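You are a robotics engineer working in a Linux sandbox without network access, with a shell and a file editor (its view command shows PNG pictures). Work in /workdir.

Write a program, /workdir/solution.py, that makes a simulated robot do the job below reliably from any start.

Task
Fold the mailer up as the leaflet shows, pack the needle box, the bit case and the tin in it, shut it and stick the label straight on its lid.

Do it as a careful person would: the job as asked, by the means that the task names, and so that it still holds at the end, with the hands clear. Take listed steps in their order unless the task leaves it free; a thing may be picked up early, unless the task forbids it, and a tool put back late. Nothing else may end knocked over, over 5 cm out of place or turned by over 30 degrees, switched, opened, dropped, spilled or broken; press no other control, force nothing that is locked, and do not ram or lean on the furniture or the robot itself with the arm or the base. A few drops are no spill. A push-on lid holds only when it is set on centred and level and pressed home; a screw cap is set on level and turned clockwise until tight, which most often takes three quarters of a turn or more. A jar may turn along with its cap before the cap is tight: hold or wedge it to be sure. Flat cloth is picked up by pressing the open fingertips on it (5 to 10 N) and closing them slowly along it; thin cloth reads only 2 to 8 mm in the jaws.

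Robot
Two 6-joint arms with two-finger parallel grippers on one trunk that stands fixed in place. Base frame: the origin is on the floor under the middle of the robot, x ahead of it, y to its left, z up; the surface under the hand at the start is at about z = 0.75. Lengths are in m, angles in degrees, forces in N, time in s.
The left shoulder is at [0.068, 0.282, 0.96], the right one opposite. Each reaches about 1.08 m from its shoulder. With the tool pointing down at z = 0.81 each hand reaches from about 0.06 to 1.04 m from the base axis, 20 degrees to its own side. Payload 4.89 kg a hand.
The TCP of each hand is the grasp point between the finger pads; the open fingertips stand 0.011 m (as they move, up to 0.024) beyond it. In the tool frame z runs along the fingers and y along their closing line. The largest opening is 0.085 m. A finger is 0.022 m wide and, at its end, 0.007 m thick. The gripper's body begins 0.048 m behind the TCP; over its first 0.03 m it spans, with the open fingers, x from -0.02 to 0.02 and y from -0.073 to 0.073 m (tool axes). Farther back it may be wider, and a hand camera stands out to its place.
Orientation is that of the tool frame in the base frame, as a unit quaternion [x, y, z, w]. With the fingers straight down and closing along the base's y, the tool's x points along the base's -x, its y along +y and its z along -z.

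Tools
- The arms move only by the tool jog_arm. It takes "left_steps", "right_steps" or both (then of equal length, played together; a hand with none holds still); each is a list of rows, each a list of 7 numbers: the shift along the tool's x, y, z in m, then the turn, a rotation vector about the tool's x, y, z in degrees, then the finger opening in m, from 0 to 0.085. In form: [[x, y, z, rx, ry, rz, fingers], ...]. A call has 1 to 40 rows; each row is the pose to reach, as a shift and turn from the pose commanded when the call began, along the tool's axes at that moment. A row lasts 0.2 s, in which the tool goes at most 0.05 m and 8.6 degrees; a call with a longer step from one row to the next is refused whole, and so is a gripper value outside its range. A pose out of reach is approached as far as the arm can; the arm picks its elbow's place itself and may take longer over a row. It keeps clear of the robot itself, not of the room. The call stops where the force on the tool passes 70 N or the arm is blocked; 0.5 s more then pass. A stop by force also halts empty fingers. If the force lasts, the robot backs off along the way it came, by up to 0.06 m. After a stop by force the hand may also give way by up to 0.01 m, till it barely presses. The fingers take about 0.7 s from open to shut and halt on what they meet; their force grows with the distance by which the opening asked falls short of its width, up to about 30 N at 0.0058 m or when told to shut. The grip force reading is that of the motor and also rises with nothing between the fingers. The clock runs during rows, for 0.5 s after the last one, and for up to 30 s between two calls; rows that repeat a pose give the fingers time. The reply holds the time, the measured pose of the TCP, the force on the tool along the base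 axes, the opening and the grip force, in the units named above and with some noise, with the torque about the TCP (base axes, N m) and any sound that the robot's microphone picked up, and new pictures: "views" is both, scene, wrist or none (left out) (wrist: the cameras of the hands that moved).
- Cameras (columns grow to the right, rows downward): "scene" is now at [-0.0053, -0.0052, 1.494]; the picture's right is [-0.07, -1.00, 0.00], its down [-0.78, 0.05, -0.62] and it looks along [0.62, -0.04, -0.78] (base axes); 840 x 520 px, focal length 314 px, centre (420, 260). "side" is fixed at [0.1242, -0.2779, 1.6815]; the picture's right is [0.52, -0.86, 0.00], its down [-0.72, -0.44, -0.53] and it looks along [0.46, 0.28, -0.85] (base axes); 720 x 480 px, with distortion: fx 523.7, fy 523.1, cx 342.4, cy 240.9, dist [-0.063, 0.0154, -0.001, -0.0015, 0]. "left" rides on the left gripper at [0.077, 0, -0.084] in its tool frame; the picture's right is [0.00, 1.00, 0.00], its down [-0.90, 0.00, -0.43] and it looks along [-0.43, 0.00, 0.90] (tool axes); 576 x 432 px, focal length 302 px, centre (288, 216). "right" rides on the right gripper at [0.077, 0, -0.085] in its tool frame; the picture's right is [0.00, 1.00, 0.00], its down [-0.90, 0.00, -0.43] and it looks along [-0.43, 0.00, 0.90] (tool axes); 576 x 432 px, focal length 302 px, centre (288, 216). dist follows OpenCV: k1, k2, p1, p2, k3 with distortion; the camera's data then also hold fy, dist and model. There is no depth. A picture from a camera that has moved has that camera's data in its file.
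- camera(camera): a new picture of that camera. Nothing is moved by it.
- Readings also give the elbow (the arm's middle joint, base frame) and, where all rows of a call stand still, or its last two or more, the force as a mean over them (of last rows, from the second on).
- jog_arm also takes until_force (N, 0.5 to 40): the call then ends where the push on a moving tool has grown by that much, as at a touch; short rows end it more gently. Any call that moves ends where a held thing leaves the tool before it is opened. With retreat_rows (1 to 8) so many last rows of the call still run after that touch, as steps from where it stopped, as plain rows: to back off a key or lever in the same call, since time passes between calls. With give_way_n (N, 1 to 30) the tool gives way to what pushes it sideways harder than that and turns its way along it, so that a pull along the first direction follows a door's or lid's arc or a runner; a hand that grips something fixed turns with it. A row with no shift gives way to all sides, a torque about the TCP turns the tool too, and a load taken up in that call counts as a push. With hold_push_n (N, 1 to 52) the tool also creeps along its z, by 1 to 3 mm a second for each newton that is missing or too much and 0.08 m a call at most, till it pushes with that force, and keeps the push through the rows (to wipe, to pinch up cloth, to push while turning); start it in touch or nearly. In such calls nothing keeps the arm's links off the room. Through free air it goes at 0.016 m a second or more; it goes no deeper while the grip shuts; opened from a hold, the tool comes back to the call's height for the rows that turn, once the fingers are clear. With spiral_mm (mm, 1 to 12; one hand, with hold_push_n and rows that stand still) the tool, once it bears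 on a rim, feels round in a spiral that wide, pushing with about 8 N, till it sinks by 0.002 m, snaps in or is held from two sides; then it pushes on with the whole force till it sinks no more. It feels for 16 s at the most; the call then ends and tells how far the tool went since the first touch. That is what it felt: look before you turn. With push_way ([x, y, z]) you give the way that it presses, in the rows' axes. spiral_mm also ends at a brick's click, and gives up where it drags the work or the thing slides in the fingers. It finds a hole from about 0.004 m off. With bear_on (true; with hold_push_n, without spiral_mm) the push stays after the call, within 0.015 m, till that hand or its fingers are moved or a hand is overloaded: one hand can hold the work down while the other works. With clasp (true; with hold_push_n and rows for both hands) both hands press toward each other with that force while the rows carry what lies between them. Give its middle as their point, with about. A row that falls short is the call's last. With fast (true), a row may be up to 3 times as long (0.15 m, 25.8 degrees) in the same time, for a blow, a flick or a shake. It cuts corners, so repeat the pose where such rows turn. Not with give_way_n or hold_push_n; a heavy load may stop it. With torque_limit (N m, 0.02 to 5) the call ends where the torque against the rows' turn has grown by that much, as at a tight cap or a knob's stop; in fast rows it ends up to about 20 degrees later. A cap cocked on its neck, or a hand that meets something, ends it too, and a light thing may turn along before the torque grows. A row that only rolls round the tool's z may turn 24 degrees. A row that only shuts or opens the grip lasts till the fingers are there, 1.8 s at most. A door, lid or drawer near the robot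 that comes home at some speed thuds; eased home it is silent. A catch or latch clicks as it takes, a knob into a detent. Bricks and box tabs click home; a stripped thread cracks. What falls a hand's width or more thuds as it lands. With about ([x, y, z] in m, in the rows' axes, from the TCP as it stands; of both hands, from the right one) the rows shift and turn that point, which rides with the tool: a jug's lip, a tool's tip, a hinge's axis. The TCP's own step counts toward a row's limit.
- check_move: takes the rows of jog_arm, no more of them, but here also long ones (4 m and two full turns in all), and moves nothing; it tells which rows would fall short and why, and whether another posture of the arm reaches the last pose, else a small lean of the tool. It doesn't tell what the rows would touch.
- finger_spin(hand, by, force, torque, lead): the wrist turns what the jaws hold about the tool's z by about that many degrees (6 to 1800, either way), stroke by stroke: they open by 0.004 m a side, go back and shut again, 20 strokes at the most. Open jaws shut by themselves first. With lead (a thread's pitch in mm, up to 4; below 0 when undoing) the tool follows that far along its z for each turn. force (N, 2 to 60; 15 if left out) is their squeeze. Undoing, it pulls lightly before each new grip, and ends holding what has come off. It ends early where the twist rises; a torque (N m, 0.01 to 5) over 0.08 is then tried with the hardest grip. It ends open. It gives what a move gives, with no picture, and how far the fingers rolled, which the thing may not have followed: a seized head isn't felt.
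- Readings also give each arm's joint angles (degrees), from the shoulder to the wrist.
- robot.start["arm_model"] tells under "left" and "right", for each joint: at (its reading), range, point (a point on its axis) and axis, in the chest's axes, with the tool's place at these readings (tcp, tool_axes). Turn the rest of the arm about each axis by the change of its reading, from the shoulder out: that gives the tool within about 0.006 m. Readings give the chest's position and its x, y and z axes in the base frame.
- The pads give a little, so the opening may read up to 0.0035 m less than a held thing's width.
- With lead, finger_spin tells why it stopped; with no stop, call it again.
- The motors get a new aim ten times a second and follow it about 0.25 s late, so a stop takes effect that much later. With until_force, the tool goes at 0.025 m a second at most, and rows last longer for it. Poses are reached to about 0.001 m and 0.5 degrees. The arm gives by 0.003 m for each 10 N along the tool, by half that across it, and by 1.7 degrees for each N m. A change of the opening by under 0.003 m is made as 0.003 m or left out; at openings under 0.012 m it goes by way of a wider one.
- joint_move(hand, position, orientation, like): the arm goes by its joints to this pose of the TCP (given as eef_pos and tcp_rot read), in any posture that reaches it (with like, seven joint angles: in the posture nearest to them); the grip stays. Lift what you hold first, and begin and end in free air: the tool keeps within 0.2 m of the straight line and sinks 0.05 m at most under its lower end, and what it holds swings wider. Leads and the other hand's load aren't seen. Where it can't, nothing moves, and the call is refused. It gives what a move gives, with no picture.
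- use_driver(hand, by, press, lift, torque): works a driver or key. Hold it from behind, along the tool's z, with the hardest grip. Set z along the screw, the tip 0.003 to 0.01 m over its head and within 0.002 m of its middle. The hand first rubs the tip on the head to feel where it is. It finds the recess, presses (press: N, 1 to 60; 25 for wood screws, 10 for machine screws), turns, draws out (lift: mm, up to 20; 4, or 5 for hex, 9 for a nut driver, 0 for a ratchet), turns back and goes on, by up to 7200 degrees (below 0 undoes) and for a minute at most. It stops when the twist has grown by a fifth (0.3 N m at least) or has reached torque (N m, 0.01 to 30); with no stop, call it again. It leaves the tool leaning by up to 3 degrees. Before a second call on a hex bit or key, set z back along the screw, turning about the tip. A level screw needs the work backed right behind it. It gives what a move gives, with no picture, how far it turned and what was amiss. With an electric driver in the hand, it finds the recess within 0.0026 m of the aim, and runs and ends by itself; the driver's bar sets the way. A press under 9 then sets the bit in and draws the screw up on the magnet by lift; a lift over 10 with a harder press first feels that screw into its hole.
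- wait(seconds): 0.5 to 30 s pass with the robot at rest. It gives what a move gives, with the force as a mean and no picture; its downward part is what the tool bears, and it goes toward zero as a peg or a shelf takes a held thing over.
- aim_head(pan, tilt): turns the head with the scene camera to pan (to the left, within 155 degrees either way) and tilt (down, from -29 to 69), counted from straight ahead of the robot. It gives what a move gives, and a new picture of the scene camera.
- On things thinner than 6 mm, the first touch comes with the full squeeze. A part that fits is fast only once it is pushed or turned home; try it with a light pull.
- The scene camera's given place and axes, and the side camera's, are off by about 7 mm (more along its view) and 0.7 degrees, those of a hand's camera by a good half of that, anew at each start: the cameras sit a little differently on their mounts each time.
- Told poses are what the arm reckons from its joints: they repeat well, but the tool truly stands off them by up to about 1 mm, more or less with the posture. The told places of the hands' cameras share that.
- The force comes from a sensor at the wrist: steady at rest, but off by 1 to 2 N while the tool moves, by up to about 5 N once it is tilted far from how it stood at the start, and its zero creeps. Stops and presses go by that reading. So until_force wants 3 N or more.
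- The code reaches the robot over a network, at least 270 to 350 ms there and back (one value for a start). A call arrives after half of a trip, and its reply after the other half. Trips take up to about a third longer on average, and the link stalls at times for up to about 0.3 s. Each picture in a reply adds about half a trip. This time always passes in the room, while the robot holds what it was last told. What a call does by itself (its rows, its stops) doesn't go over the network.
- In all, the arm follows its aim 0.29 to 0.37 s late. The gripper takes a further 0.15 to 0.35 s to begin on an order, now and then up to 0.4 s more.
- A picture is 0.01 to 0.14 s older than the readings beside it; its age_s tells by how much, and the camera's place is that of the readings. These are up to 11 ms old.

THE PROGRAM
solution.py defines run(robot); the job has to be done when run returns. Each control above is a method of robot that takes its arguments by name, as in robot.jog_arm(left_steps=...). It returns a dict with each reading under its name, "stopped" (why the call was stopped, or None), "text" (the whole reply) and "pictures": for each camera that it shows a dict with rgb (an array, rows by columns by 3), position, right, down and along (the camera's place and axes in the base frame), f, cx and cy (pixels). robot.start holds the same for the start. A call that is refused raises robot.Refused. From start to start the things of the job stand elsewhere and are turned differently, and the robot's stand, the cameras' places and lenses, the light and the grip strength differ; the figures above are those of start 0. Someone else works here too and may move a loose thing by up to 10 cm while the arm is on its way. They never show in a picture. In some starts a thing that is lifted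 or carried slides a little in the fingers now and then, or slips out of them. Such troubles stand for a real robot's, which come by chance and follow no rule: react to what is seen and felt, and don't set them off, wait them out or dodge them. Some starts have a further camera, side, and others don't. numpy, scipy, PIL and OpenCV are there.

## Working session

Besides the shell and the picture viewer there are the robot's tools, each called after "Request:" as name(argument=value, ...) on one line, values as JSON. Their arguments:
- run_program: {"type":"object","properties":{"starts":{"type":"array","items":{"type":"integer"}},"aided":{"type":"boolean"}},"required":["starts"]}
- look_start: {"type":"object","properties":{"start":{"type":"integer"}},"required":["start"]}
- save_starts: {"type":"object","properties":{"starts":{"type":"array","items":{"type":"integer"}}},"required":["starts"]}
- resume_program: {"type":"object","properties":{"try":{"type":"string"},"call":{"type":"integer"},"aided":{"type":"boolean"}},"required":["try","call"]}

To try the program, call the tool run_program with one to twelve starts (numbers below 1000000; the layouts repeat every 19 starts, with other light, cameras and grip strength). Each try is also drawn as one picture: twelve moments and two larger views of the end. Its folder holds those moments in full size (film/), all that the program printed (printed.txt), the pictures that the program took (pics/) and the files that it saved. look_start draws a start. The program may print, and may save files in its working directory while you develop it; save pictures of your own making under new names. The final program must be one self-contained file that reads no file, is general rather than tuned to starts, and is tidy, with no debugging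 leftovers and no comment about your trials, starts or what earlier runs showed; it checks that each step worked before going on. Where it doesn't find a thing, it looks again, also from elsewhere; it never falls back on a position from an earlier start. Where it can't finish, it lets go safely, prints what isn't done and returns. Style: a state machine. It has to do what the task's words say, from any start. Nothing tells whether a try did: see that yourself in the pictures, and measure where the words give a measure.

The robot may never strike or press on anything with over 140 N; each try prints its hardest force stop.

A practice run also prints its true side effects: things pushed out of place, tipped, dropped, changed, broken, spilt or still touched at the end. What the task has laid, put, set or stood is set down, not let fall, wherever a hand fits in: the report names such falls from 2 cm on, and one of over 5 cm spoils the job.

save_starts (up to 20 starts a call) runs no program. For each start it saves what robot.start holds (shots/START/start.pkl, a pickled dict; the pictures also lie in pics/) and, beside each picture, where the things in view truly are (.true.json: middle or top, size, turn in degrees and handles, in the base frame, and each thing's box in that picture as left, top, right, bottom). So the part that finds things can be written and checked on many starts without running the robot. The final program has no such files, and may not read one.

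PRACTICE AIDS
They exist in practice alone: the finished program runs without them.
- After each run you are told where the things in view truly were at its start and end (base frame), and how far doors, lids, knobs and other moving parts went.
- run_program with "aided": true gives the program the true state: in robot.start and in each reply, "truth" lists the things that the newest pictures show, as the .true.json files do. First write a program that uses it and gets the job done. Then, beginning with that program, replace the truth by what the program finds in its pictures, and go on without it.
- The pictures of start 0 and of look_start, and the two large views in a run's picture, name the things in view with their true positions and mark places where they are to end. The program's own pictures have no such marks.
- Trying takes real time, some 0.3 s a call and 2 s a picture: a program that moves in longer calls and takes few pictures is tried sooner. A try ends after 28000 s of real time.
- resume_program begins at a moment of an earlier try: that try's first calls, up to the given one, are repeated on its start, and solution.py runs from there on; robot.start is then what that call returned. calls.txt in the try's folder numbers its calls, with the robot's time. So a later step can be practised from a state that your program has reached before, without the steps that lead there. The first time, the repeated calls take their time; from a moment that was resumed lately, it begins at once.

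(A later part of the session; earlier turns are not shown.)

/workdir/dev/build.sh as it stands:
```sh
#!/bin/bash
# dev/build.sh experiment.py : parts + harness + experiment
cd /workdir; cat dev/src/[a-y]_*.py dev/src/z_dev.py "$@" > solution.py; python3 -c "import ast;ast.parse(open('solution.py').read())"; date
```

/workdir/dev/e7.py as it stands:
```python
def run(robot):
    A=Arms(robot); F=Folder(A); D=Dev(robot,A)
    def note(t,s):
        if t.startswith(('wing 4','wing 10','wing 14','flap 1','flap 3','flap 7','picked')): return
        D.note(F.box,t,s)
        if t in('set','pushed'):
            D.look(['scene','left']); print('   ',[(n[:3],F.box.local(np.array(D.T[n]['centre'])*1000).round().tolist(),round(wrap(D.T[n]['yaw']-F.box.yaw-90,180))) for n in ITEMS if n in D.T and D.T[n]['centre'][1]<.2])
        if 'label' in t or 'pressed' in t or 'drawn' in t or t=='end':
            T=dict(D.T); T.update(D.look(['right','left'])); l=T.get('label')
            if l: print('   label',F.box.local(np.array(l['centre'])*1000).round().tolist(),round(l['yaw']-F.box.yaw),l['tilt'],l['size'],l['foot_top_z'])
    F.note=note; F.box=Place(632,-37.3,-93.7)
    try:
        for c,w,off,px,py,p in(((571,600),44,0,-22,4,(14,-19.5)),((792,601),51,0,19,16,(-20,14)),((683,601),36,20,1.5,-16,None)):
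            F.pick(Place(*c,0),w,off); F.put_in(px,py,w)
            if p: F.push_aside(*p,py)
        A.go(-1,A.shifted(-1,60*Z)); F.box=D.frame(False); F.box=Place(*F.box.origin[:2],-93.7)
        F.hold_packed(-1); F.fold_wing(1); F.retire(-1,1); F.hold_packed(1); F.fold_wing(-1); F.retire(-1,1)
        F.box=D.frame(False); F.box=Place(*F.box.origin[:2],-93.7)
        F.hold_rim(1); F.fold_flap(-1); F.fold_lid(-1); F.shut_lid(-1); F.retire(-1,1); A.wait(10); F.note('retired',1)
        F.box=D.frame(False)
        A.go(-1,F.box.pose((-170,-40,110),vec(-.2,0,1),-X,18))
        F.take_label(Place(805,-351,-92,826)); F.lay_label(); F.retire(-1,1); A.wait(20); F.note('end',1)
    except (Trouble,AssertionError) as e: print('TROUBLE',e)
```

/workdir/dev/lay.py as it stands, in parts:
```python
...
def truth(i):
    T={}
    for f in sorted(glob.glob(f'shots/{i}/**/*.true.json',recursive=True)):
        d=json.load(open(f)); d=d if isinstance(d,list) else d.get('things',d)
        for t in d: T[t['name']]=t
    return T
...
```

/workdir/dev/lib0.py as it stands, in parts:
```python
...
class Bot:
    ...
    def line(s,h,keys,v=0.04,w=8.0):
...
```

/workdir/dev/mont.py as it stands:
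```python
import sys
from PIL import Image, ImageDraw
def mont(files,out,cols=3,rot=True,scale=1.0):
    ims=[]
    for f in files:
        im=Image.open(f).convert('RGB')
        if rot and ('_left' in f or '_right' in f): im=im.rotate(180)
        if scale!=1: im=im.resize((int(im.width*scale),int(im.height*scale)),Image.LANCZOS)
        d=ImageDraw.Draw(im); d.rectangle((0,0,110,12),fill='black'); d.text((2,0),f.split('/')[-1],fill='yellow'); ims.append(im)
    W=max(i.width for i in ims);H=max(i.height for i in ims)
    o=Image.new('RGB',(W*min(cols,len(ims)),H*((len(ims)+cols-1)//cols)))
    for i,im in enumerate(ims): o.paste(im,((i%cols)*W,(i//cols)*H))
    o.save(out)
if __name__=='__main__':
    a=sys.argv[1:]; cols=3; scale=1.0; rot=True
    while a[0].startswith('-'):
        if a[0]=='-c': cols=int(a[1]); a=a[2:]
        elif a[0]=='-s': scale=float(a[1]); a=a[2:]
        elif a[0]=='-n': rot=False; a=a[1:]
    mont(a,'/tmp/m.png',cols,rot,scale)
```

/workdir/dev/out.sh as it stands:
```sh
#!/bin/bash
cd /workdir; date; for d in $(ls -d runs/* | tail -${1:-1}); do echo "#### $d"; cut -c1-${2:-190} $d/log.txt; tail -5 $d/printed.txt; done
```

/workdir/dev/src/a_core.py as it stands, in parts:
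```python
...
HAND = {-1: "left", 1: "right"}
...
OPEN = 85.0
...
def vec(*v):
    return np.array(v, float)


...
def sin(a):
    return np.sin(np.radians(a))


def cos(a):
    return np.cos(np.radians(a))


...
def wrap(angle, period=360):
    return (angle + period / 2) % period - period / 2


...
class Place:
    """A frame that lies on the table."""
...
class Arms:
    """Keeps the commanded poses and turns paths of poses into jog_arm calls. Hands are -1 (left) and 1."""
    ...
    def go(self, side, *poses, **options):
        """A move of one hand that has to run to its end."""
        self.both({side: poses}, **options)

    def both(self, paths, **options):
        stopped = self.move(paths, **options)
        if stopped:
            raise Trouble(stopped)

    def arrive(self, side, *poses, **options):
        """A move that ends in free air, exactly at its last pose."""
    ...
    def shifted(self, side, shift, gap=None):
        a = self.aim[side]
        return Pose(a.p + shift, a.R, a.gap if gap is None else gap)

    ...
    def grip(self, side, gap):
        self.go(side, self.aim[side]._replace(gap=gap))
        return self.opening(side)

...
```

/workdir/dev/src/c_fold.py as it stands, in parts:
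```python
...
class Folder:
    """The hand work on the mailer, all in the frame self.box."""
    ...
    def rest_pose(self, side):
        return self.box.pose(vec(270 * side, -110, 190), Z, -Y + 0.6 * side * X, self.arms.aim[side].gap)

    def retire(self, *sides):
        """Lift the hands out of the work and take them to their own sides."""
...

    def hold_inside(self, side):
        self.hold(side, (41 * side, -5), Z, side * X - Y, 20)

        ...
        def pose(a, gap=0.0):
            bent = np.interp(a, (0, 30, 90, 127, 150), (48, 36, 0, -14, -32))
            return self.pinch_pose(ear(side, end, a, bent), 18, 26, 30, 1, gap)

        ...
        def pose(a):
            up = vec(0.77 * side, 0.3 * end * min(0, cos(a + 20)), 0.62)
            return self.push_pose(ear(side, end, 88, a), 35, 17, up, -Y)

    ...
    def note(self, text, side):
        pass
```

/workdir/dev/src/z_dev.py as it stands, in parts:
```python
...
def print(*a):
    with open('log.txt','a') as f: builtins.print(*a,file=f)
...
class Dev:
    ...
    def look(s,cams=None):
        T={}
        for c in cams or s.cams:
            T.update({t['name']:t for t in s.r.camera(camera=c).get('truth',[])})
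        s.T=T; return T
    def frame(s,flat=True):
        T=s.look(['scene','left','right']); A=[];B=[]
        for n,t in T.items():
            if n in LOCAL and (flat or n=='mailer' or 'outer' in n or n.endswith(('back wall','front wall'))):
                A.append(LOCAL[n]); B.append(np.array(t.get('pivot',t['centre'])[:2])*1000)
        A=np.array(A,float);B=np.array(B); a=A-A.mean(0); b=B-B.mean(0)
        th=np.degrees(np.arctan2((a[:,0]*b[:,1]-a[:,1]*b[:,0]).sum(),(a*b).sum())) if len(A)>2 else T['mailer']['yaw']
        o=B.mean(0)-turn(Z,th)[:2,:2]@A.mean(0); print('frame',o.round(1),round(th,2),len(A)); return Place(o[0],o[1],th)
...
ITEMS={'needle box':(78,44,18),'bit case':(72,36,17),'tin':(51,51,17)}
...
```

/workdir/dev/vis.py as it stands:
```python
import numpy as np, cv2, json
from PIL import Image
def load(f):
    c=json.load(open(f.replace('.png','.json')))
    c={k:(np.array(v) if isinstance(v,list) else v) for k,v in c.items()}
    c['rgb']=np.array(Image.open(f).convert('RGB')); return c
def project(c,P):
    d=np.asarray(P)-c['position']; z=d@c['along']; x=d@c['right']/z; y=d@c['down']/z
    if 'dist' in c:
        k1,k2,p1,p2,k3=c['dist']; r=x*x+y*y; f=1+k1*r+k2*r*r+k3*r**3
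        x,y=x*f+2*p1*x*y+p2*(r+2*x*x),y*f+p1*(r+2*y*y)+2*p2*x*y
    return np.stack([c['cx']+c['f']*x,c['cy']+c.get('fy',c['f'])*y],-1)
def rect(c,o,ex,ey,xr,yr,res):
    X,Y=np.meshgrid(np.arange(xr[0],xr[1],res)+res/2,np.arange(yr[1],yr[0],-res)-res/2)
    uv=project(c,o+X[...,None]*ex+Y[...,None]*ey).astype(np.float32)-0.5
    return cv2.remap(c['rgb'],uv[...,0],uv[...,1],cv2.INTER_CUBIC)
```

```bash
cd /workdir && dev/out.sh 1
```

```text
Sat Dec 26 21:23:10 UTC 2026
#### runs/026_start15
[543] set l[-22,4,9] F[0,0,1] g44 BW=89 FW=89 LIW=93 LOW=90 LFE=90 LWT=86 RIW=90 ROW=90 RFE=90 RWT=89
    [('nee', [-22.0, 5.0, 12.0], 0)]
[554] pushed l[-19,4,9] F[0,0,0] g0
    [('nee', [-54.0, 4.0, 12.0], 1)]
[577] set l[19,14,9] F[0,1,1] g50
    [('nee', [-54.0, 5.0, 12.0], 1), ('tin', [19.0, 14.0, 12.0], -34)]
[588] pushed l[14,16,9] F[-1,0,0] g0 L=-1
    [('nee', [-55.0, 4.0, 12.0], 1), ('tin', [51.0, 16.0, 11.0], -31)]
[610] set l[3,-17,9] F[0,-1,1] g36
    [('nee', [-55.0, 4.0, 12.0], 1), ('bit', [3.0, 2.0, 12.0], 0), ('tin', [51.0, 16.0, 11.0], -31)]
frame [633.  -37.7] -93.71 3
[634] wing 170 r[49,35,110] F[3,-2,3] g0 RLW=163 L=-2
[642] wing done r[175,24,150] F[1,0,0] g0
[667] wing 170 l[-50,35,111] F[-2,-1,-2] g0 LLW=162
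[675] wing done l[-176,25,151] F[0,0,-2] g0
frame [634.2 -37.9] -93.84 4
[686] rim held r[104,1,66] F[-1,-3,30] g59 RLW=95 LLW=94
[703] flap done l[0,-7,232] F[0,0,-1] g0 TF=56 L=0
[710] lid 25 l[0,25,153] F[-1,3,0] g0 L=23 BW=91
[713] lid 62 l[0,-20,116] F[-1,2,2] g0 L=59
[717] lid let go l[0,17,194] F[0,0,0] g0 L=30
[720] straddled l[0,-22,136] F[-1,0,2] g49 TF=62 L=40
[725] flap in l[0,-18,122] F[0,-4,4] g30 TF=109 L=47 BW=89
[728] lid 58 l[0,-27,106] F[0,-4,3] g30 L=58
[731] lid 68 l[0,-33,90] F[0,-3,2] g34 TF=104 L=68 LIW=94
[737] lid 86 l[0,-57,77] F[0,1,2] g60 TF=95 L=84 LWT=85
[741] lid home l[0,-55,66] F[0,1,8] g61 TF=88 L=92
[752] waited l[0,-55,66] F[0,1,8] g61
[755] lid free l[0,-56,121] F[-1,0,0] g60 BW=91
[772] retired r[270,-110,190] F[0,0,-1] g56
frame [635.  -37.6] -93.54 5
[780] before label r[367,159,97] F[1,-1,2] g32
   label [302.0, 189.0, 76.0] 2 0 [0.09, 0.044, 0.0] [0.825, 0.826]
[784] round label r[341,175,73] F[2,-1,2] g32
   label [302.0, 189.0, 76.0] 2 0 [0.09, 0.044, 0.0] [0.825, 0.826]
[789] label pinched r[337,175,84] F[4,-2,15] g4
   label [300.0, 189.0, 82.0] 2 0 [0.09, 0.044, 0.0] [0.825, 0.839]
[792] label peeling r[333,176,93] F[1,-1,2] g0
   label [299.0, 190.0, 88.0] 2 6 [0.09, 0.044, 0.0] [0.825, 0.85]
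[796] label lifted r[334,176,149] F[1,-1,2] g0
   label [310.0, 190.0, 122.0] 3 51 [0.09, 0.044, 0.0] [0.837, 0.906]
[802] label over lid r[51,-14,144] F[1,-1,3] g0
   label [27.0, 1.0, 117.0] 1 50 [0.09, 0.044, 0.0] [0.833, 0.901]
[806] label low r[51,-14,105] F[1,-1,2] g0
   label [18.0, 0.0, 91.0] 1 26 [0.09, 0.044, 0.0] [0.82, 0.862]
[810] label laid r[51,-14,83] F[2,-1,6] g0 M[-2, 0]y-0t0
   label [16.0, 0.0, 80.0] 1 1 [0.09, 0.044, 0.0] [0.819, 0.841]
[818] pressed -32 l[-12,1,72] F[0,0,1] g18 M[-2, 0]y-0t0
   label [16.0, 0.0, 80.0] 0 2 [0.09, 0.044, 0.0] [0.819, 0.841]
[824] pressed -10 l[10,0,72] F[-1,0,0] g18 M[-2, 0]y-0t0
   label [16.0, 0.0, 80.0] 0 2 [0.09, 0.044, 0.0] [0.819, 0.841]
[827] label let go r[46,-15,88] F[1,-1,2] g14 M[-3, 0]y-0t0
   label [15.0, -0.0, 80.0] -1 2 [0.09, 0.044, 0.0] [0.818, 0.841]
[830] drawn off r[54,-14,88] F[1,-1,2] g14 M[-3, 0]y-0t0
   label [17.0, 0.0, 78.0] -1 2 [0.09, 0.044, 0.0] [0.818, 0.837]
[833] drawn off r[62,-14,87] F[1,-1,3] g14 M[-3, 0]y-0t0
   label [19.0, 0.0, 69.0] -1 2 [0.09, 0.044, 0.0] [0.818, 0.82]
[837] drawn off r[76,-14,87] F[1,-1,2] g14 M[-3, 0]y-0t0
   label [19.0, 0.0, 69.0] -1 2 [0.09, 0.044, 0.0] [0.818, 0.82]
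[849] pressed 8 l[28,0,72] F[0,-1,1] g18 M[-3, 0]y-0t0
   label [19.0, 0.0, 69.0] -1 2 [0.09, 0.044, 0.0] [0.818, 0.82]
[857] pressed 24 l[44,0,72] F[0,-1,1] g18 M[-3, 0]y-0t0
   label [19.0, 0.0, 69.0] -1 2 [0.09, 0.044, 0.0] [0.818, 0.82]
[864] pressed 40 l[60,0,72] F[0,0,1] g18 M[-3, 0]y-0t0
   label [19.0, 0.0, 69.0] -1 2 [0.09, 0.044, 0.0] [0.818, 0.82]
[891] end r[271,-112,189] F[0,0,-1] g14 M[-3, 0]y-0t0
   label [19.0, 0.0, 69.0] -1 2 [0.09, 0.044, 0.0] [0.818, 0.82]
```

View /workdir/runs/026_start15/film.png

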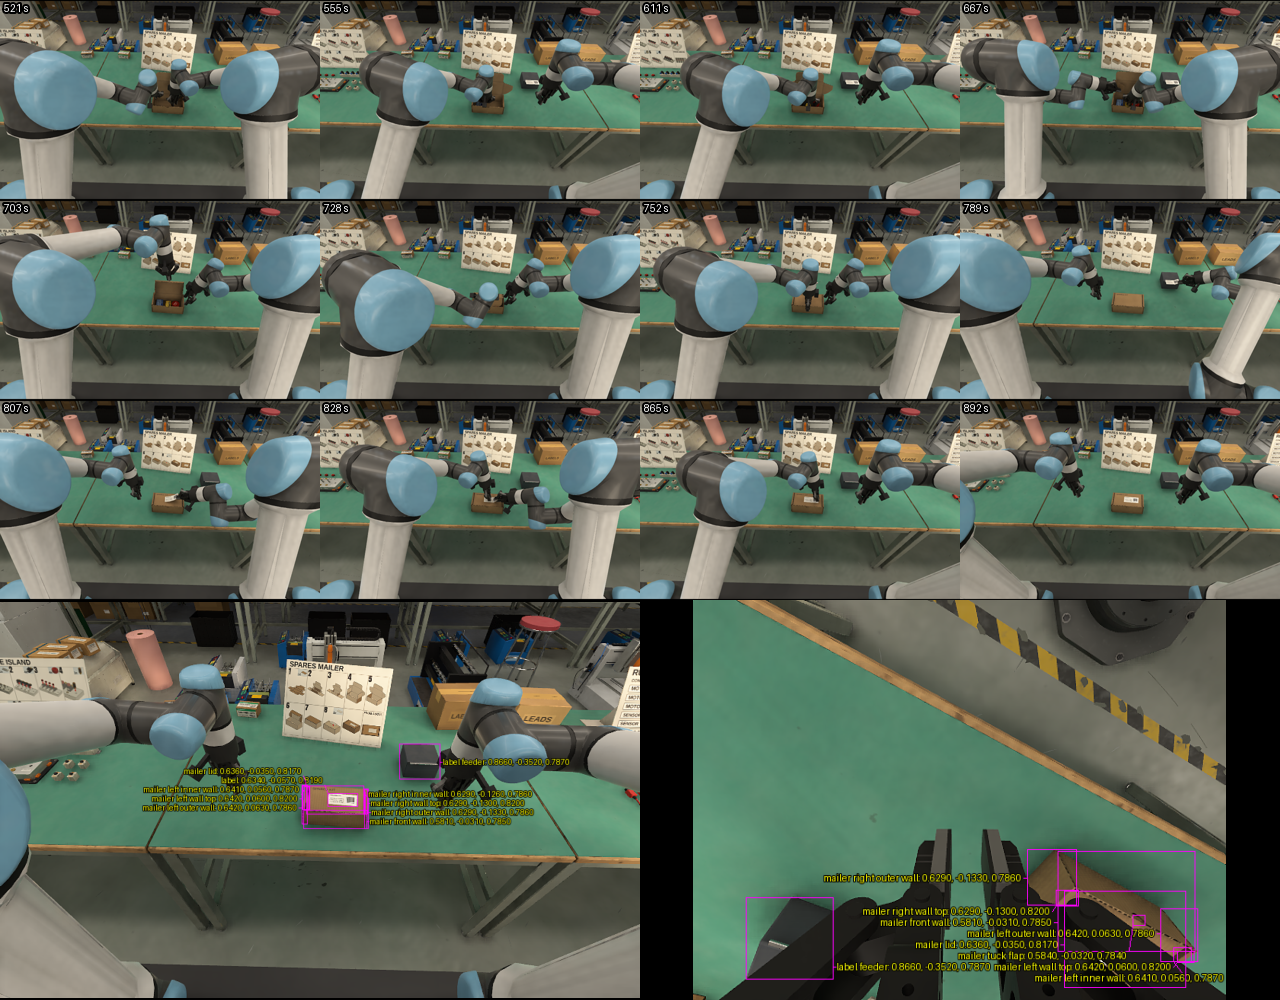

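```bash
cd /workdir
mkdir -p backup && cp -r dev/src backup/src_026; cd runs/026_start15/pics; ls *_right.png | tail -17 | tr '\n' ' '; python3 ../../../dev/mont.py -c 4 -s 0.65 $(ls *_right.png | tail -17 | sed -n '2,7p;8p;11,13p') $(ls *_left.png | tail -6 | sed -n '1p;5p')
```

```text
502_right.png 507_right.png 511_right.png 515_right.png 519_right.png 523_right.png 527_right.png 532_right.png 537_right.png 541_right.png 545_right.png 549_right.png 553_right.png 561_right.png 567_right.png 573_right.png 579_right.png 
```

View /tmp/m.png

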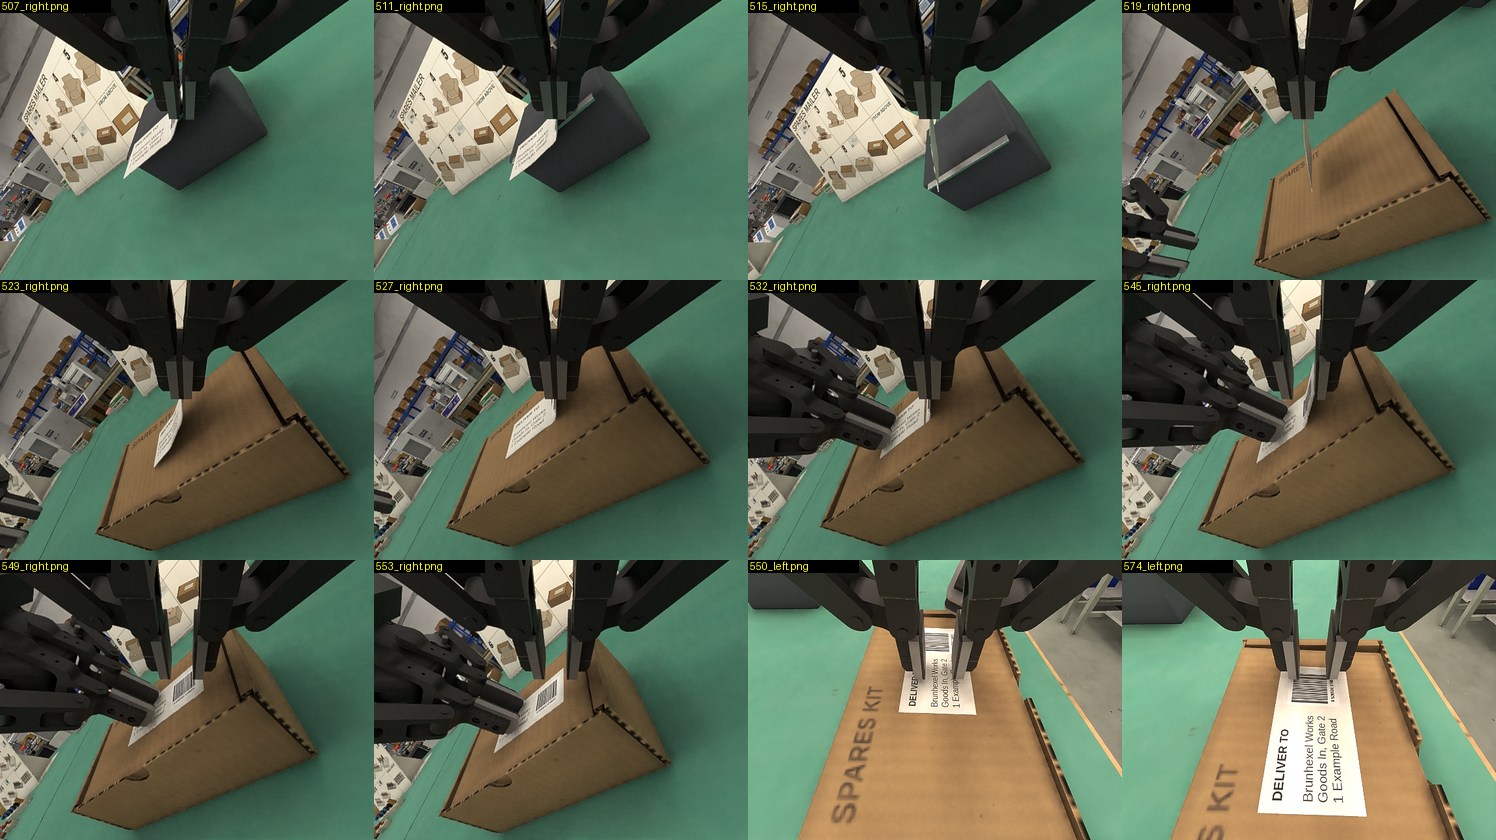

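```bash
cd /workdir && cat dev/grid.py | head -20; python3 - <<'E'
import sys; sys.path.insert(0,'dev')
from vis import *
from lay import truth
o=np.zeros((5*270,4*400,3),np.uint8)
for i in range(19):
    c=load(f'shots/{i}/pics/000_scene.png')
    im=rect(c,np.array([0,0,.75]),np.array([0,-1.,0]),np.array([1.,0,0]),(-.8,.8),(.2,1.28),.004)
    im=im[:270,:400].copy()
    for x in(.4,.6,.8,1.0): cv2.line(im,(0,int((1.28-x)/.004)),(12,int((1.28-x)/.004)),(255,255,0),1)
    for y in(-.6,-.4,-.2,0,.2,.4,.6): cv2.line(im,(int((.8-y)/.004),258),(int((.8-y)/.004),270),(255,255,0),1)
    cv2.putText(im,str(i),(15,260),0,.7,(255,255,0),2)
    o[(i//4)*270:(i//4)*270+270,(i%4)*400:(i%4)*400+400]=im
Image.fromarray(o).save('/tmp/m.png')
E
```

```text
import sys; sys.path.insert(0,'dev')
from dry import *
def vik(h,P,R):
    s=1 if h=='right' else -1; z=R[:,:,2]; d=P-242*z-np.array([60,-420*s,960]); rho=np.hypot(d[:,0],d[:,1])
    az=np.arctan2(d[:,1],d[:,0])-s*np.arcsin(np.minimum(1,134/rho)); e=np.column_stack([np.cos(az),np.sin(az),0*az]); n=np.column_stack([-np.sin(az),np.cos(az),0*az])
    a=np.cross(z,n); sn=np.linalg.norm(a,axis=1); a/=sn[:,None]; q6=np.degrees(np.arctan2(sn,s*(z*n).sum(1)))
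    V=d-100*a-s*134*n; u=(V*e).sum(1); v=V[:,2]; D=np.hypot(u,v); q4=np.arccos(np.clip((D*D-425**2-392**2)/(2*425*392),-1,1)); q2=np.arctan2(u,v)-np.arctan2(392*np.sin(q4),425+392*np.cos(q4))
    q5=(np.degrees(q2+q4-np.arctan2((a*e).sum(1),a[:,2]))+90+76.5)%360-76.5; x=R[:,:,0]; q7=np.degrees(np.arctan2((np.cross(-a,x)*z).sum(1),(-a*x).sum(1)))
    return dict(reach=(812-D.max())/2,q4=160-np.degrees(q4.max()),q5=min(273-q5.max(),q5.min()+66),q6=min(q6.min(),180-q6.max())-15,q7=175-np.abs(q7).max(),tab=(V[:,2].min()+210-50)/2)
def record(script):
    rec={'left':[],'right':[]}
    class R(Fake):
        def check(s,hs):
            for h in hs: rec[h].append((s.st[h][0],s.st[h][1]))
    script(R(),rec); return {h:(np.array([p for p,_ in v]),np.array([r for _,r in v])) for h,v in rec.items()}
def table(rec,B0,xs,ys,yaws,Place):
    for yaw in yaws:
        print('yaw',yaw,' y=',ys)
        for x in xs:
            o=[]
```

View /tmp/m.png

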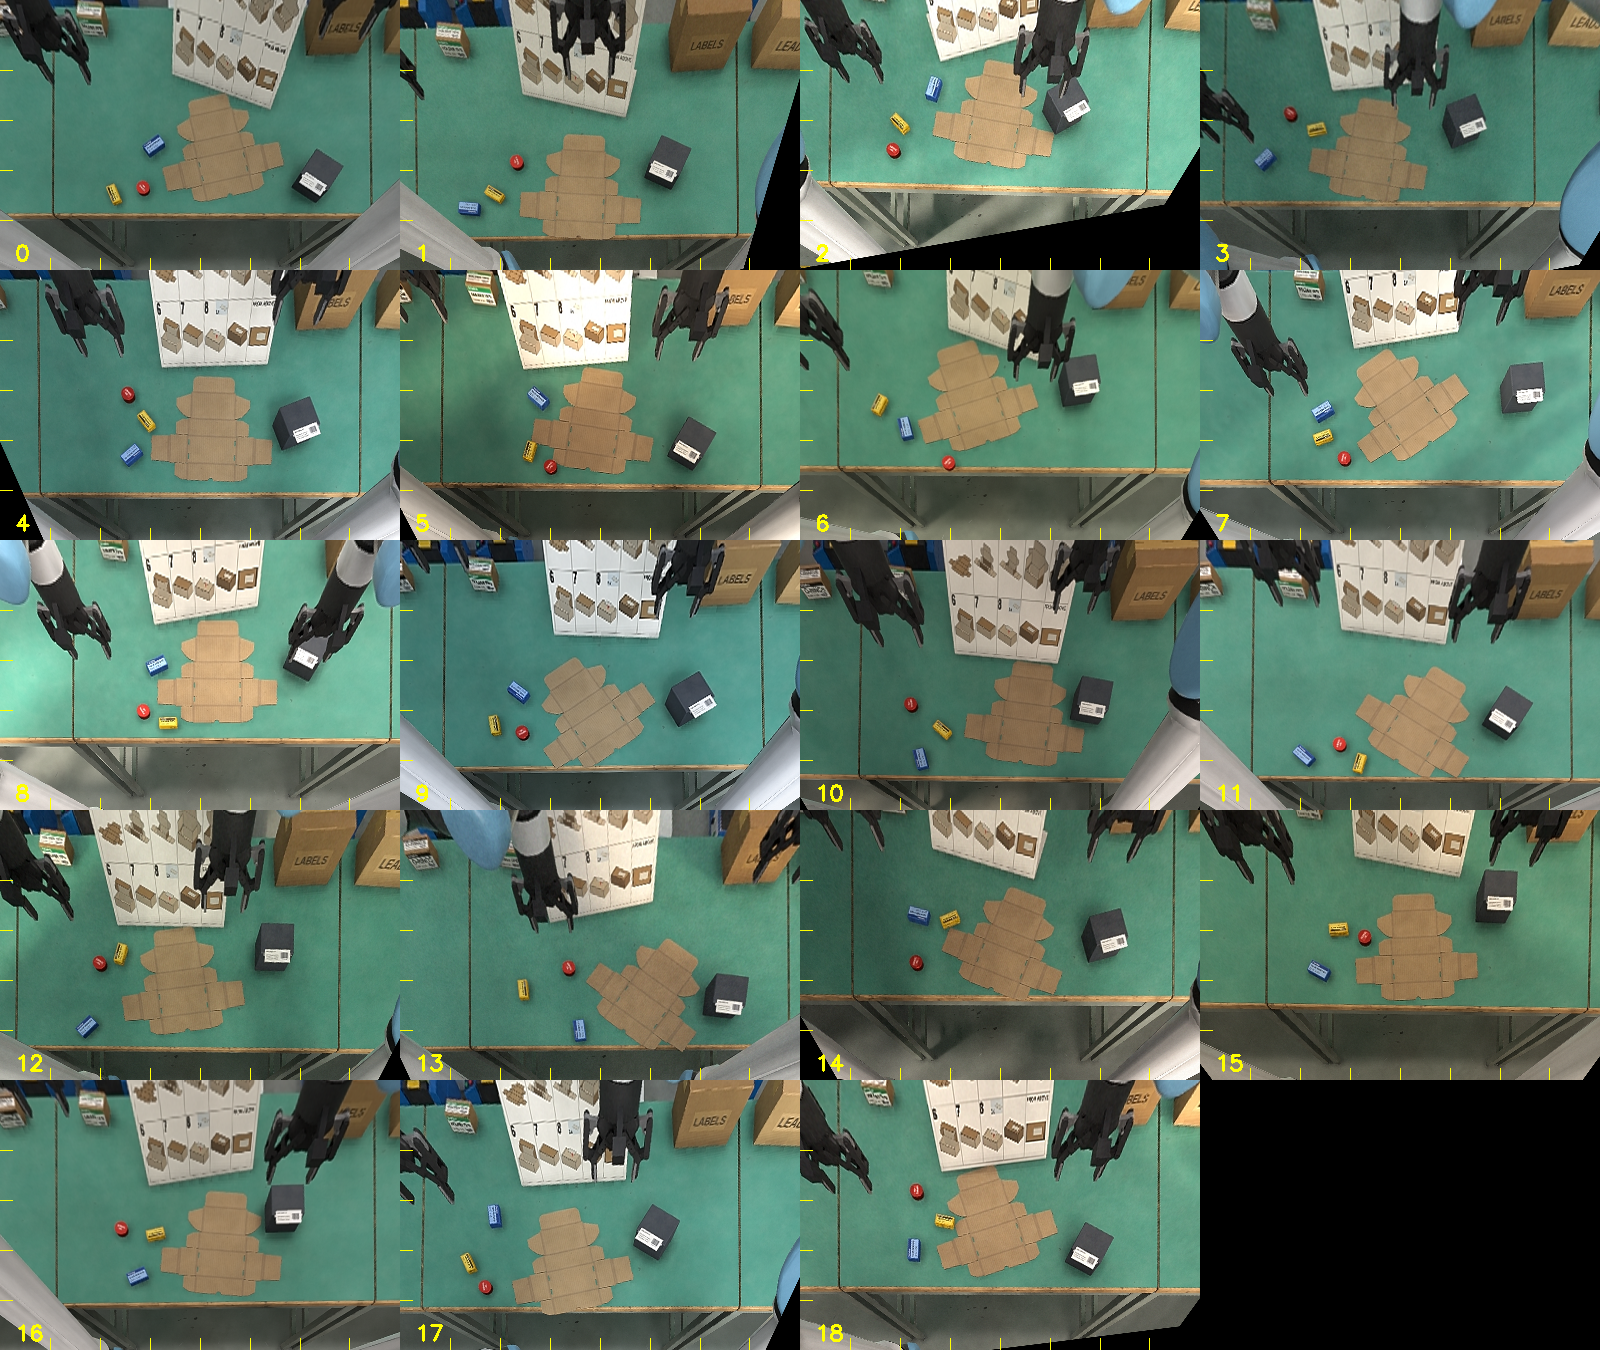

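```bash
cd /workdir
python3 - <<'E'
import sys; sys.path.insert(0,'dev')
from vis import *
from lay import truth
np.set_printoptions(precision=2,suppress=True,linewidth=200)
def feat(p): p=p.astype(float)+4; return np.stack([np.log(p[...,0]/p[...,1]),np.log(p[...,2]/p[...,1])],-1)
for i in range(19):
    T=truth(i); m=np.array(T['mailer']['centre'])
    for cam in('scene','left','right'):
        c=load(f'shots/{i}/pics/000_{cam}.png'); im=cv2.blur(c['rgb'],(3,3)); f=feat(im)
        g=(f[...,0]<-.25)&(f[...,1]<.12)&(f[...,1]>-.45)&(im[...,1]>40); t=np.median(im[g],0); tf=feat(t)
        def at(P):
            u,v=project(c,np.array(P)).round().astype(int)
            return im[v,u] if 0<=u<im.shape[1] and 0<=v<im.shape[0] else np.zeros(3,int)
        if cam=='scene' or i%3==0: print(i,cam[0],t,tf,'sd',f[g].std(0),'card',at(m),feat(at(m))-tf,*[(n[:3],(feat(at(np.array(T[n]['centre'])+[0,0,.009]))-tf).round(1).tolist()) for n in('needle box','bit case','tin','label') if n in T and cam=='scene'])
E
```

```text
0 s [ 73. 126. 110.] [-0.52 -0.13] sd [0.06 0.03] card [147 124  92] [ 0.69 -0.16] ('nee', [0.3, 0.4]) ('bit', [0.7, -0.7]) ('tin', [1.8, -0.0]) ('lab', [0.5, 0.2])
0 l [ 76. 129. 111.] [-0.51 -0.15] sd [0.03 0.01] card [0 0 0] [0.51 0.15]
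0 r [ 95. 154. 129.] [-0.47 -0.17] sd [0.03 0.01] card [181 148 106] [ 0.66 -0.15]
1 s [ 80. 133. 112.] [-0.49 -0.17] sd [0.07 0.08] card [165 138  98] [ 0.66 -0.16] ('nee', [0.3, 0.3]) ('bit', [0.6, -0.4]) ('tin', [1.2, 0.1]) ('lab', [0.5, 0.1])
2 s [110. 178. 152.] [-0.47 -0.15] sd [0.08 0.08] card [202 167 122] [ 0.65 -0.15] ('nee', [0.3, 0.3]) ('bit', [0.6, -0.3]) ('tin', [1.3, 0.0]) ('lab', [0.5, 0.2])
3 s [ 63. 111.  95.] [-0.54 -0.15] sd [0.08 0.05] card [142 121  88] [ 0.7  -0.16] ('nee', [0.1, 0.2]) ('bit', [0.1, -0.0]) ('tin', [0.2, 0.0]) ('lab', [0.5, 0.2])
3 l [ 64. 115. 100.] [-0.56 -0.13] sd [0.05 0.01] card [162 141 105] [ 0.69 -0.15]
3 r [ 69. 127. 111.] [-0.58 -0.13] sd [0.05 0.01] card [149 133 100] [ 0.7  -0.15]
4 s [ 72. 125. 112.] [-0.53 -0.11] sd [0.05 0.03] card [167 142 109] [ 0.69 -0.15] ('nee', [0.3, 0.4]) ('bit', [0.6, -0.6]) ('tin', [1.1, 0.1]) ('lab', [0.5, 0.1])
5 s [ 86. 132. 107.] [-0.41 -0.2 ] sd [0.08 0.15] card [156 120  83] [ 0.67 -0.15] ('nee', [0.3, 0.4]) ('bit', [0.6, -0.4]) ('tin', [1.2, 0.0]) ('lab', [0.4, 0.1])
6 s [ 87. 140. 114.] [-0.46 -0.2 ] sd [0.08 0.12] card [174 145  99] [ 0.64 -0.17] ('nee', [0.3, 0.3]) ('bit', [0.7, -1.2]) ('tin', [1.7, -0.1]) ('lab', [0.5, 0.1])
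6 l [ 89. 152. 125.] [-0.52 -0.19] sd [0.04 0.01] card [181 153 107] [ 0.68 -0.16]
6 r [ 88. 144. 116.] [-0.48 -0.21] sd [0.03 0.01] card [178 145 101] [ 0.68 -0.14]
7 s [ 92. 152. 130.] [-0.49 -0.15] sd [0.07 0.08] card [187 154 113] [ 0.68 -0.15] ('nee', [0.3, 0.3]) ('bit', [0.5, -0.4]) ('tin', [1.0, 0.1]) ('lab', [0.5, 0.1])
8 s [114. 182. 155.] [-0.46 -0.16] sd [0.05 0.04] card [221 181 132] [ 0.65 -0.15] ('nee', [0.3, 0.3]) ('bit', [0.5, -0.4]) ('tin', [1.6, -0.0]) ('lab', [0.5, 0.1])
9 s [ 71. 128. 117.] [-0.57 -0.09] sd [0.09 0.04] card [161 142 114] [ 0.69 -0.13] ('nee', [0.3, 0.3]) ('bit', [0.6, -0.4]) ('tin', [1.6, 0.0]) ('lab', [0.5, 0.1])
9 l [ 73. 129. 117.] [-0.55 -0.09] sd [0.04 0.02] card [0 0 0] [0.55 0.09]
9 r [ 82. 143. 130.] [-0.54 -0.09] sd [0.05 0.01] card [170 148 115] [ 0.67 -0.15]
10 s [ 62. 103.  87.] [-0.48 -0.16] sd [0.05 0.05] card [135 107  77] [ 0.71 -0.15] ('nee', [0.1, 0.8]) ('bit', [0.6, -0.6]) ('tin', [1.8, -0.0]) ('lab', [0.5, 0.1])
11 s [ 91. 147. 126.] [-0.46 -0.15] sd [0.04 0.03] card [178 144 105] [ 0.67 -0.16] ('nee', [0.3, 0.4]) ('bit', [0.6, -0.7]) ('tin', [1.3, 0.1]) ('lab', [0.5, 0.1])
12 s [ 74. 128. 106.] [-0.53 -0.18] sd [0.08 0.09] card [155 130  93] [ 0.7  -0.14] ('nee', [0.3, 0.4]) ('bit', [0.6, -0.7]) ('tin', [1.1, 0.1]) ('lab', [0.5, 0.1])
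12 l [ 69. 114.  94.] [-0.48 -0.19] sd [0.03 0.02] card [158 131  92] [ 0.66 -0.16]
12 r [ 81. 133. 107.] [-0.48 -0.21] sd [0.04 0.01] card [162 133  90] [ 0.67 -0.17]
13 s [ 75. 127. 109.] [-0.51 -0.15] sd [0.05 0.04] card [148 122  90] [ 0.69 -0.15] ('nee', [0.3, 0.4]) ('bit', [0.6, -0.6]) ('tin', [1.1, 0.1]) ('lab', [0.5, 0.1])
14 s [ 64. 103.  85.] [-0.45 -0.18] sd [0.08 0.1 ] card [150 119  83] [ 0.68 -0.16] ('nee', [0.3, 0.4]) ('bit', [0.6, -0.5]) ('tin', [1.2, 0.0]) ('lab', [0.5, 0.1])
15 s [ 81. 126. 100.] [-0.42 -0.22] sd [0.06 0.11] card [153 121  82] [ 0.65 -0.15] ('nee', [0.3, 0.4]) ('bit', [0.7, -1.0]) ('tin', [1.6, 0.0]) ('lab', [0.5, 0.1])
15 l [ 93. 144. 113.] [-0.42 -0.24] sd [0.03 0.01] card [189 146  98] [ 0.67 -0.15]
15 r [ 84. 135. 110.] [-0.46 -0.2 ] sd [0.03 0.01] card [159 129  89] [ 0.66 -0.16]
16 s [ 80. 132. 113.] [-0.48 -0.15] sd [0.05 0.03] card [156 129  94] [ 0.67 -0.15] ('nee', [0.3, 0.4]) ('bit', [0.6, -0.5]) ('tin', [1.0, 0.1]) ('lab', [0.5, 0.1])
17 s [ 80. 137. 120.] [-0.52 -0.13] sd [0.06 0.04] card [169 144 109] [ 0.67 -0.14] ('nee', [0.3, 0.4]) ('bit', [0.6, -0.6]) ('tin', [1.4, 0.0]) ('lab', [0.5, 0.1])
18 s [ 89. 143. 120.] [-0.46 -0.17] sd [0.06 0.07] card [181 145 106] [ 0.67 -0.13] ('nee', [0.3, 0.4]) ('bit', [0.6, -0.8]) ('tin', [1.5, 0.0]) ('lab', [0.5, 0.1])
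18 l [ 73. 116.  94.] [-0.44 -0.2 ] sd [0.03 0.01] card [161 125  86] [ 0.69 -0.16]
18 r [ 79. 128. 107.] [-0.46 -0.17] sd [0.04 0.01] card [158 127  90] [ 0.68 -0.16]
```

```bash
cd /workdir && python3 - <<'E'
import sys,json,glob; sys.path.insert(0,'dev')
from vis import *
tiles=[]
for n in('needle box','bit case','tin'):
    k=0
    for i in range(19):
        d=json.load(open(f'shots/{i}/pics/000_left.true.json')); d=d if isinstance(d,list) else d.get('things',d)
        for t in d:
            if t['name']==n and k<8:
                l,tp,r,b=t['box']; cx,cy=(l+r)//2,(tp+b)//2
                if 50<cx<526 and 250<cy<382: tiles.append(Image.open(f'shots/{i}/pics/000_left.png').convert('RGB').crop((cx-50,cy-50,cx+50,cy+50)).resize((200,200),Image.BICUBIC)); k+=1
o=Image.new('RGB',(1600,200*((len(tiles)+7)//8)+330))
for i,t in enumerate(tiles): o.paste(t,((i%8)*200,(i//8)*200))
for i,f in enumerate(sorted(glob.glob('runs/026_start15/pics/*_left.png'))[1:5]): o.paste(Image.open(f).rotate(180).resize((400,300)),(400*i,o.height-310))
o.save('/tmp/m.png')
E
```

```text
Traceback (most recent call last):
  File "<stdin>", line 10, in <module>
KeyError: 'box'
```

View /tmp/m.png

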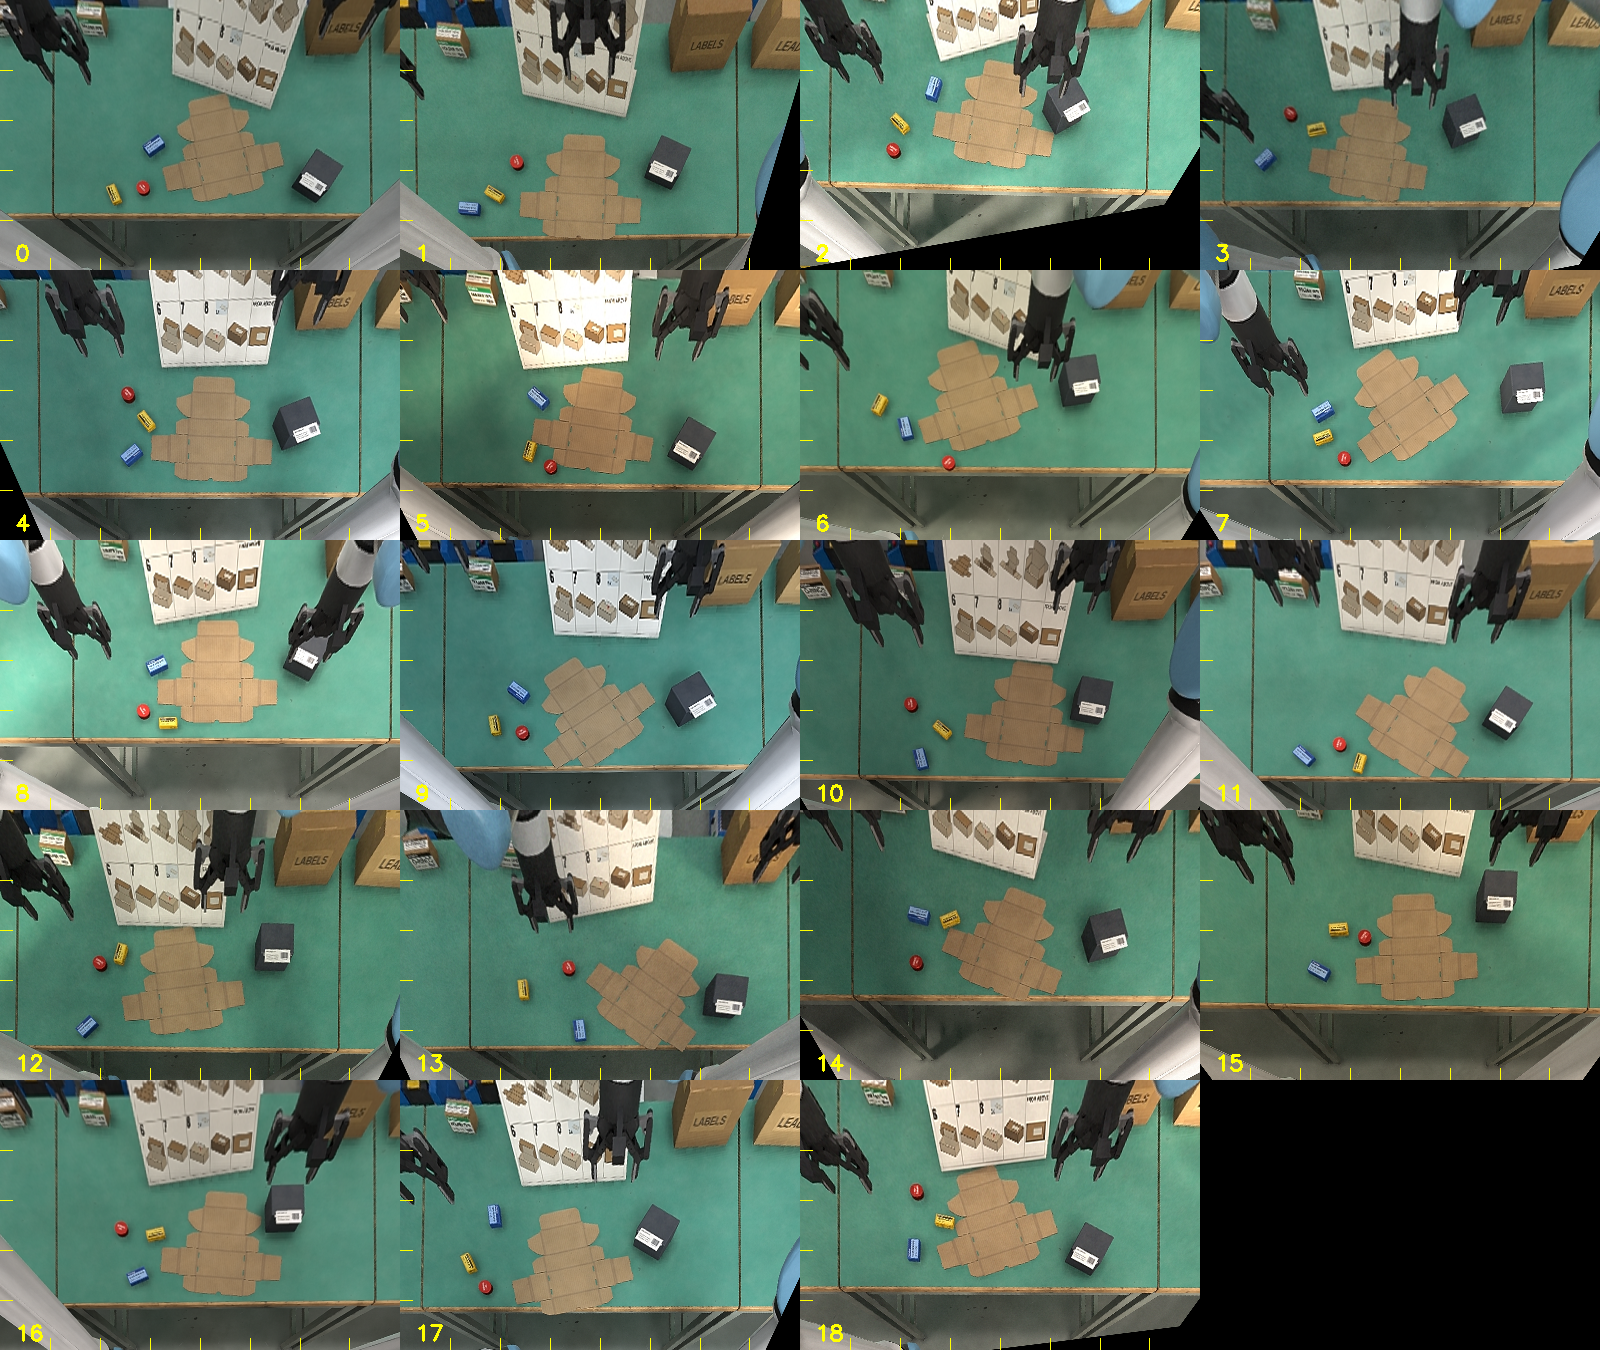

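```bash
cd /workdir && python3 - <<'E'
s=open('dev/src/c_fold.py').read()
s=s.replace("return self.box.pose(vec(270 * side, -110, 190), Z, -Y + 0.6 * side * X, self.arms.aim[side].gap)","return self.box.pose(vec(225 * side, -10, 190), vec(0.35 * side, 0, 1), -Y, self.arms.aim[side].gap)")
s=s.replace('''    def hold_inside(self, side):''','''    def drag(self, path):
        """Press on both ends of the base and slide the blank through these places."""
        arms = self.arms

        def poses(place, z):
            return {side: place.pose(vec(85 * side, 0, z), vec(0.12 * side, 0, 1), -Y, 30) for side in HAND}

        arms.both({side: [poses(self.box, z)[side] for z in (110, 22, 6)] for side in HAND})
        arms.both({side: [arms.aim[side]] * 6 + [poses(place, 6)[side] for place in path] for side in HAND},
                  speed=16, spin=3, hold_push_n=9)
        self.box = path[-1]
        self.note("dragged", 1)
        arms.bearing.update(HAND)
        self.retire(*HAND)

    def hold_inside(self, side):''')
open('dev/src/c_fold.py','w').write(s)
open('dev/e9.py','w').write('''
def run(robot):
    A=Arms(robot); F=Folder(A); D=Dev(robot,A); F.note=lambda t,s:D.note(F.box,t,s)
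    W=Place(0,0,0)
    try:
        A.both({s:[W.pose(vec(500,-600*s,250),Z,-X,OPEN)] for s in HAND})
        robot.aim_head(pan=8,tilt=52)
        T={t['name']:t for t in robot.start['truth']}
        B=F.box=D.frame(); G=Place(*B.origin[:2],-90)
        for y,a in((-20,0),(40,65),(110,125)):
            A.both({s:[G.pose(vec(150*s,y,175),Z,sin(a)*s*X-cos(a)*Y,OPEN)] for s in HAND}); D.frame()
        l=T['label']; L=Place(l['centre'][0]*1000,l['centre'][1]*1000,l['yaw'],826)
        A.arrive(1,L.pose(vec(0,0,110),Z,-Y,OPEN)); D.look(['right'])
        A.arrive(1,W.pose(vec(500,-600,250),Z,-X,OPEN))
        x=float(np.clip(B.origin[0]-30,470,660))
        for i,n in enumerate(sorted(ITEMS,key=lambda n:-T[n]['centre'][1])):
            t=T[n]; c=np.array(t['centre'])*1000
            A.arrive(-1,W.pose((c[0],c[1],110),Z,-X,OPEN)); t=D.look(['left']).get(n,t); print(n,c,t['centre']); c=np.array(t['centre'])*1000
            yaw=wrap(t['yaw'],180) if n!='tin' else 0; cam=-vec(cos(yaw),sin(yaw),0); w=ITEMS[n][1]
            A.arrive(-1,W.pose((c[0],c[1],45),Z,cam,w+24)); t=D.look(['left']).get(n,t); print(n,t['centre'])
            A.go(-1,W.pose((c[0],c[1],5),Z,cam,w+24,w),until_force=8); print(A.grip(-1,0))
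            d=(x-50+95*i,600)
            A.go(-1,A.shifted(-1,22*Z),W.pose((*d,27),Z,-X,0,w),W.pose((*d,5.5),Z,-X,0,w),holding=True); print(A.grip(-1,w+20)); A.go(-1,A.shifted(-1,90*Z))
        F.retire(-1,1); F.box=B=D.frame()
        F.drag([Place(B.origin[0]-15,B.origin[1]+70,B.yaw),Place(x,130,-90)])
        F.box=D.frame()
    except Trouble as e: print('TROUBLE',e)
''')
E
dev/build.sh dev/e9.py
```

```text
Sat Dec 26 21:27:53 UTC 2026
```

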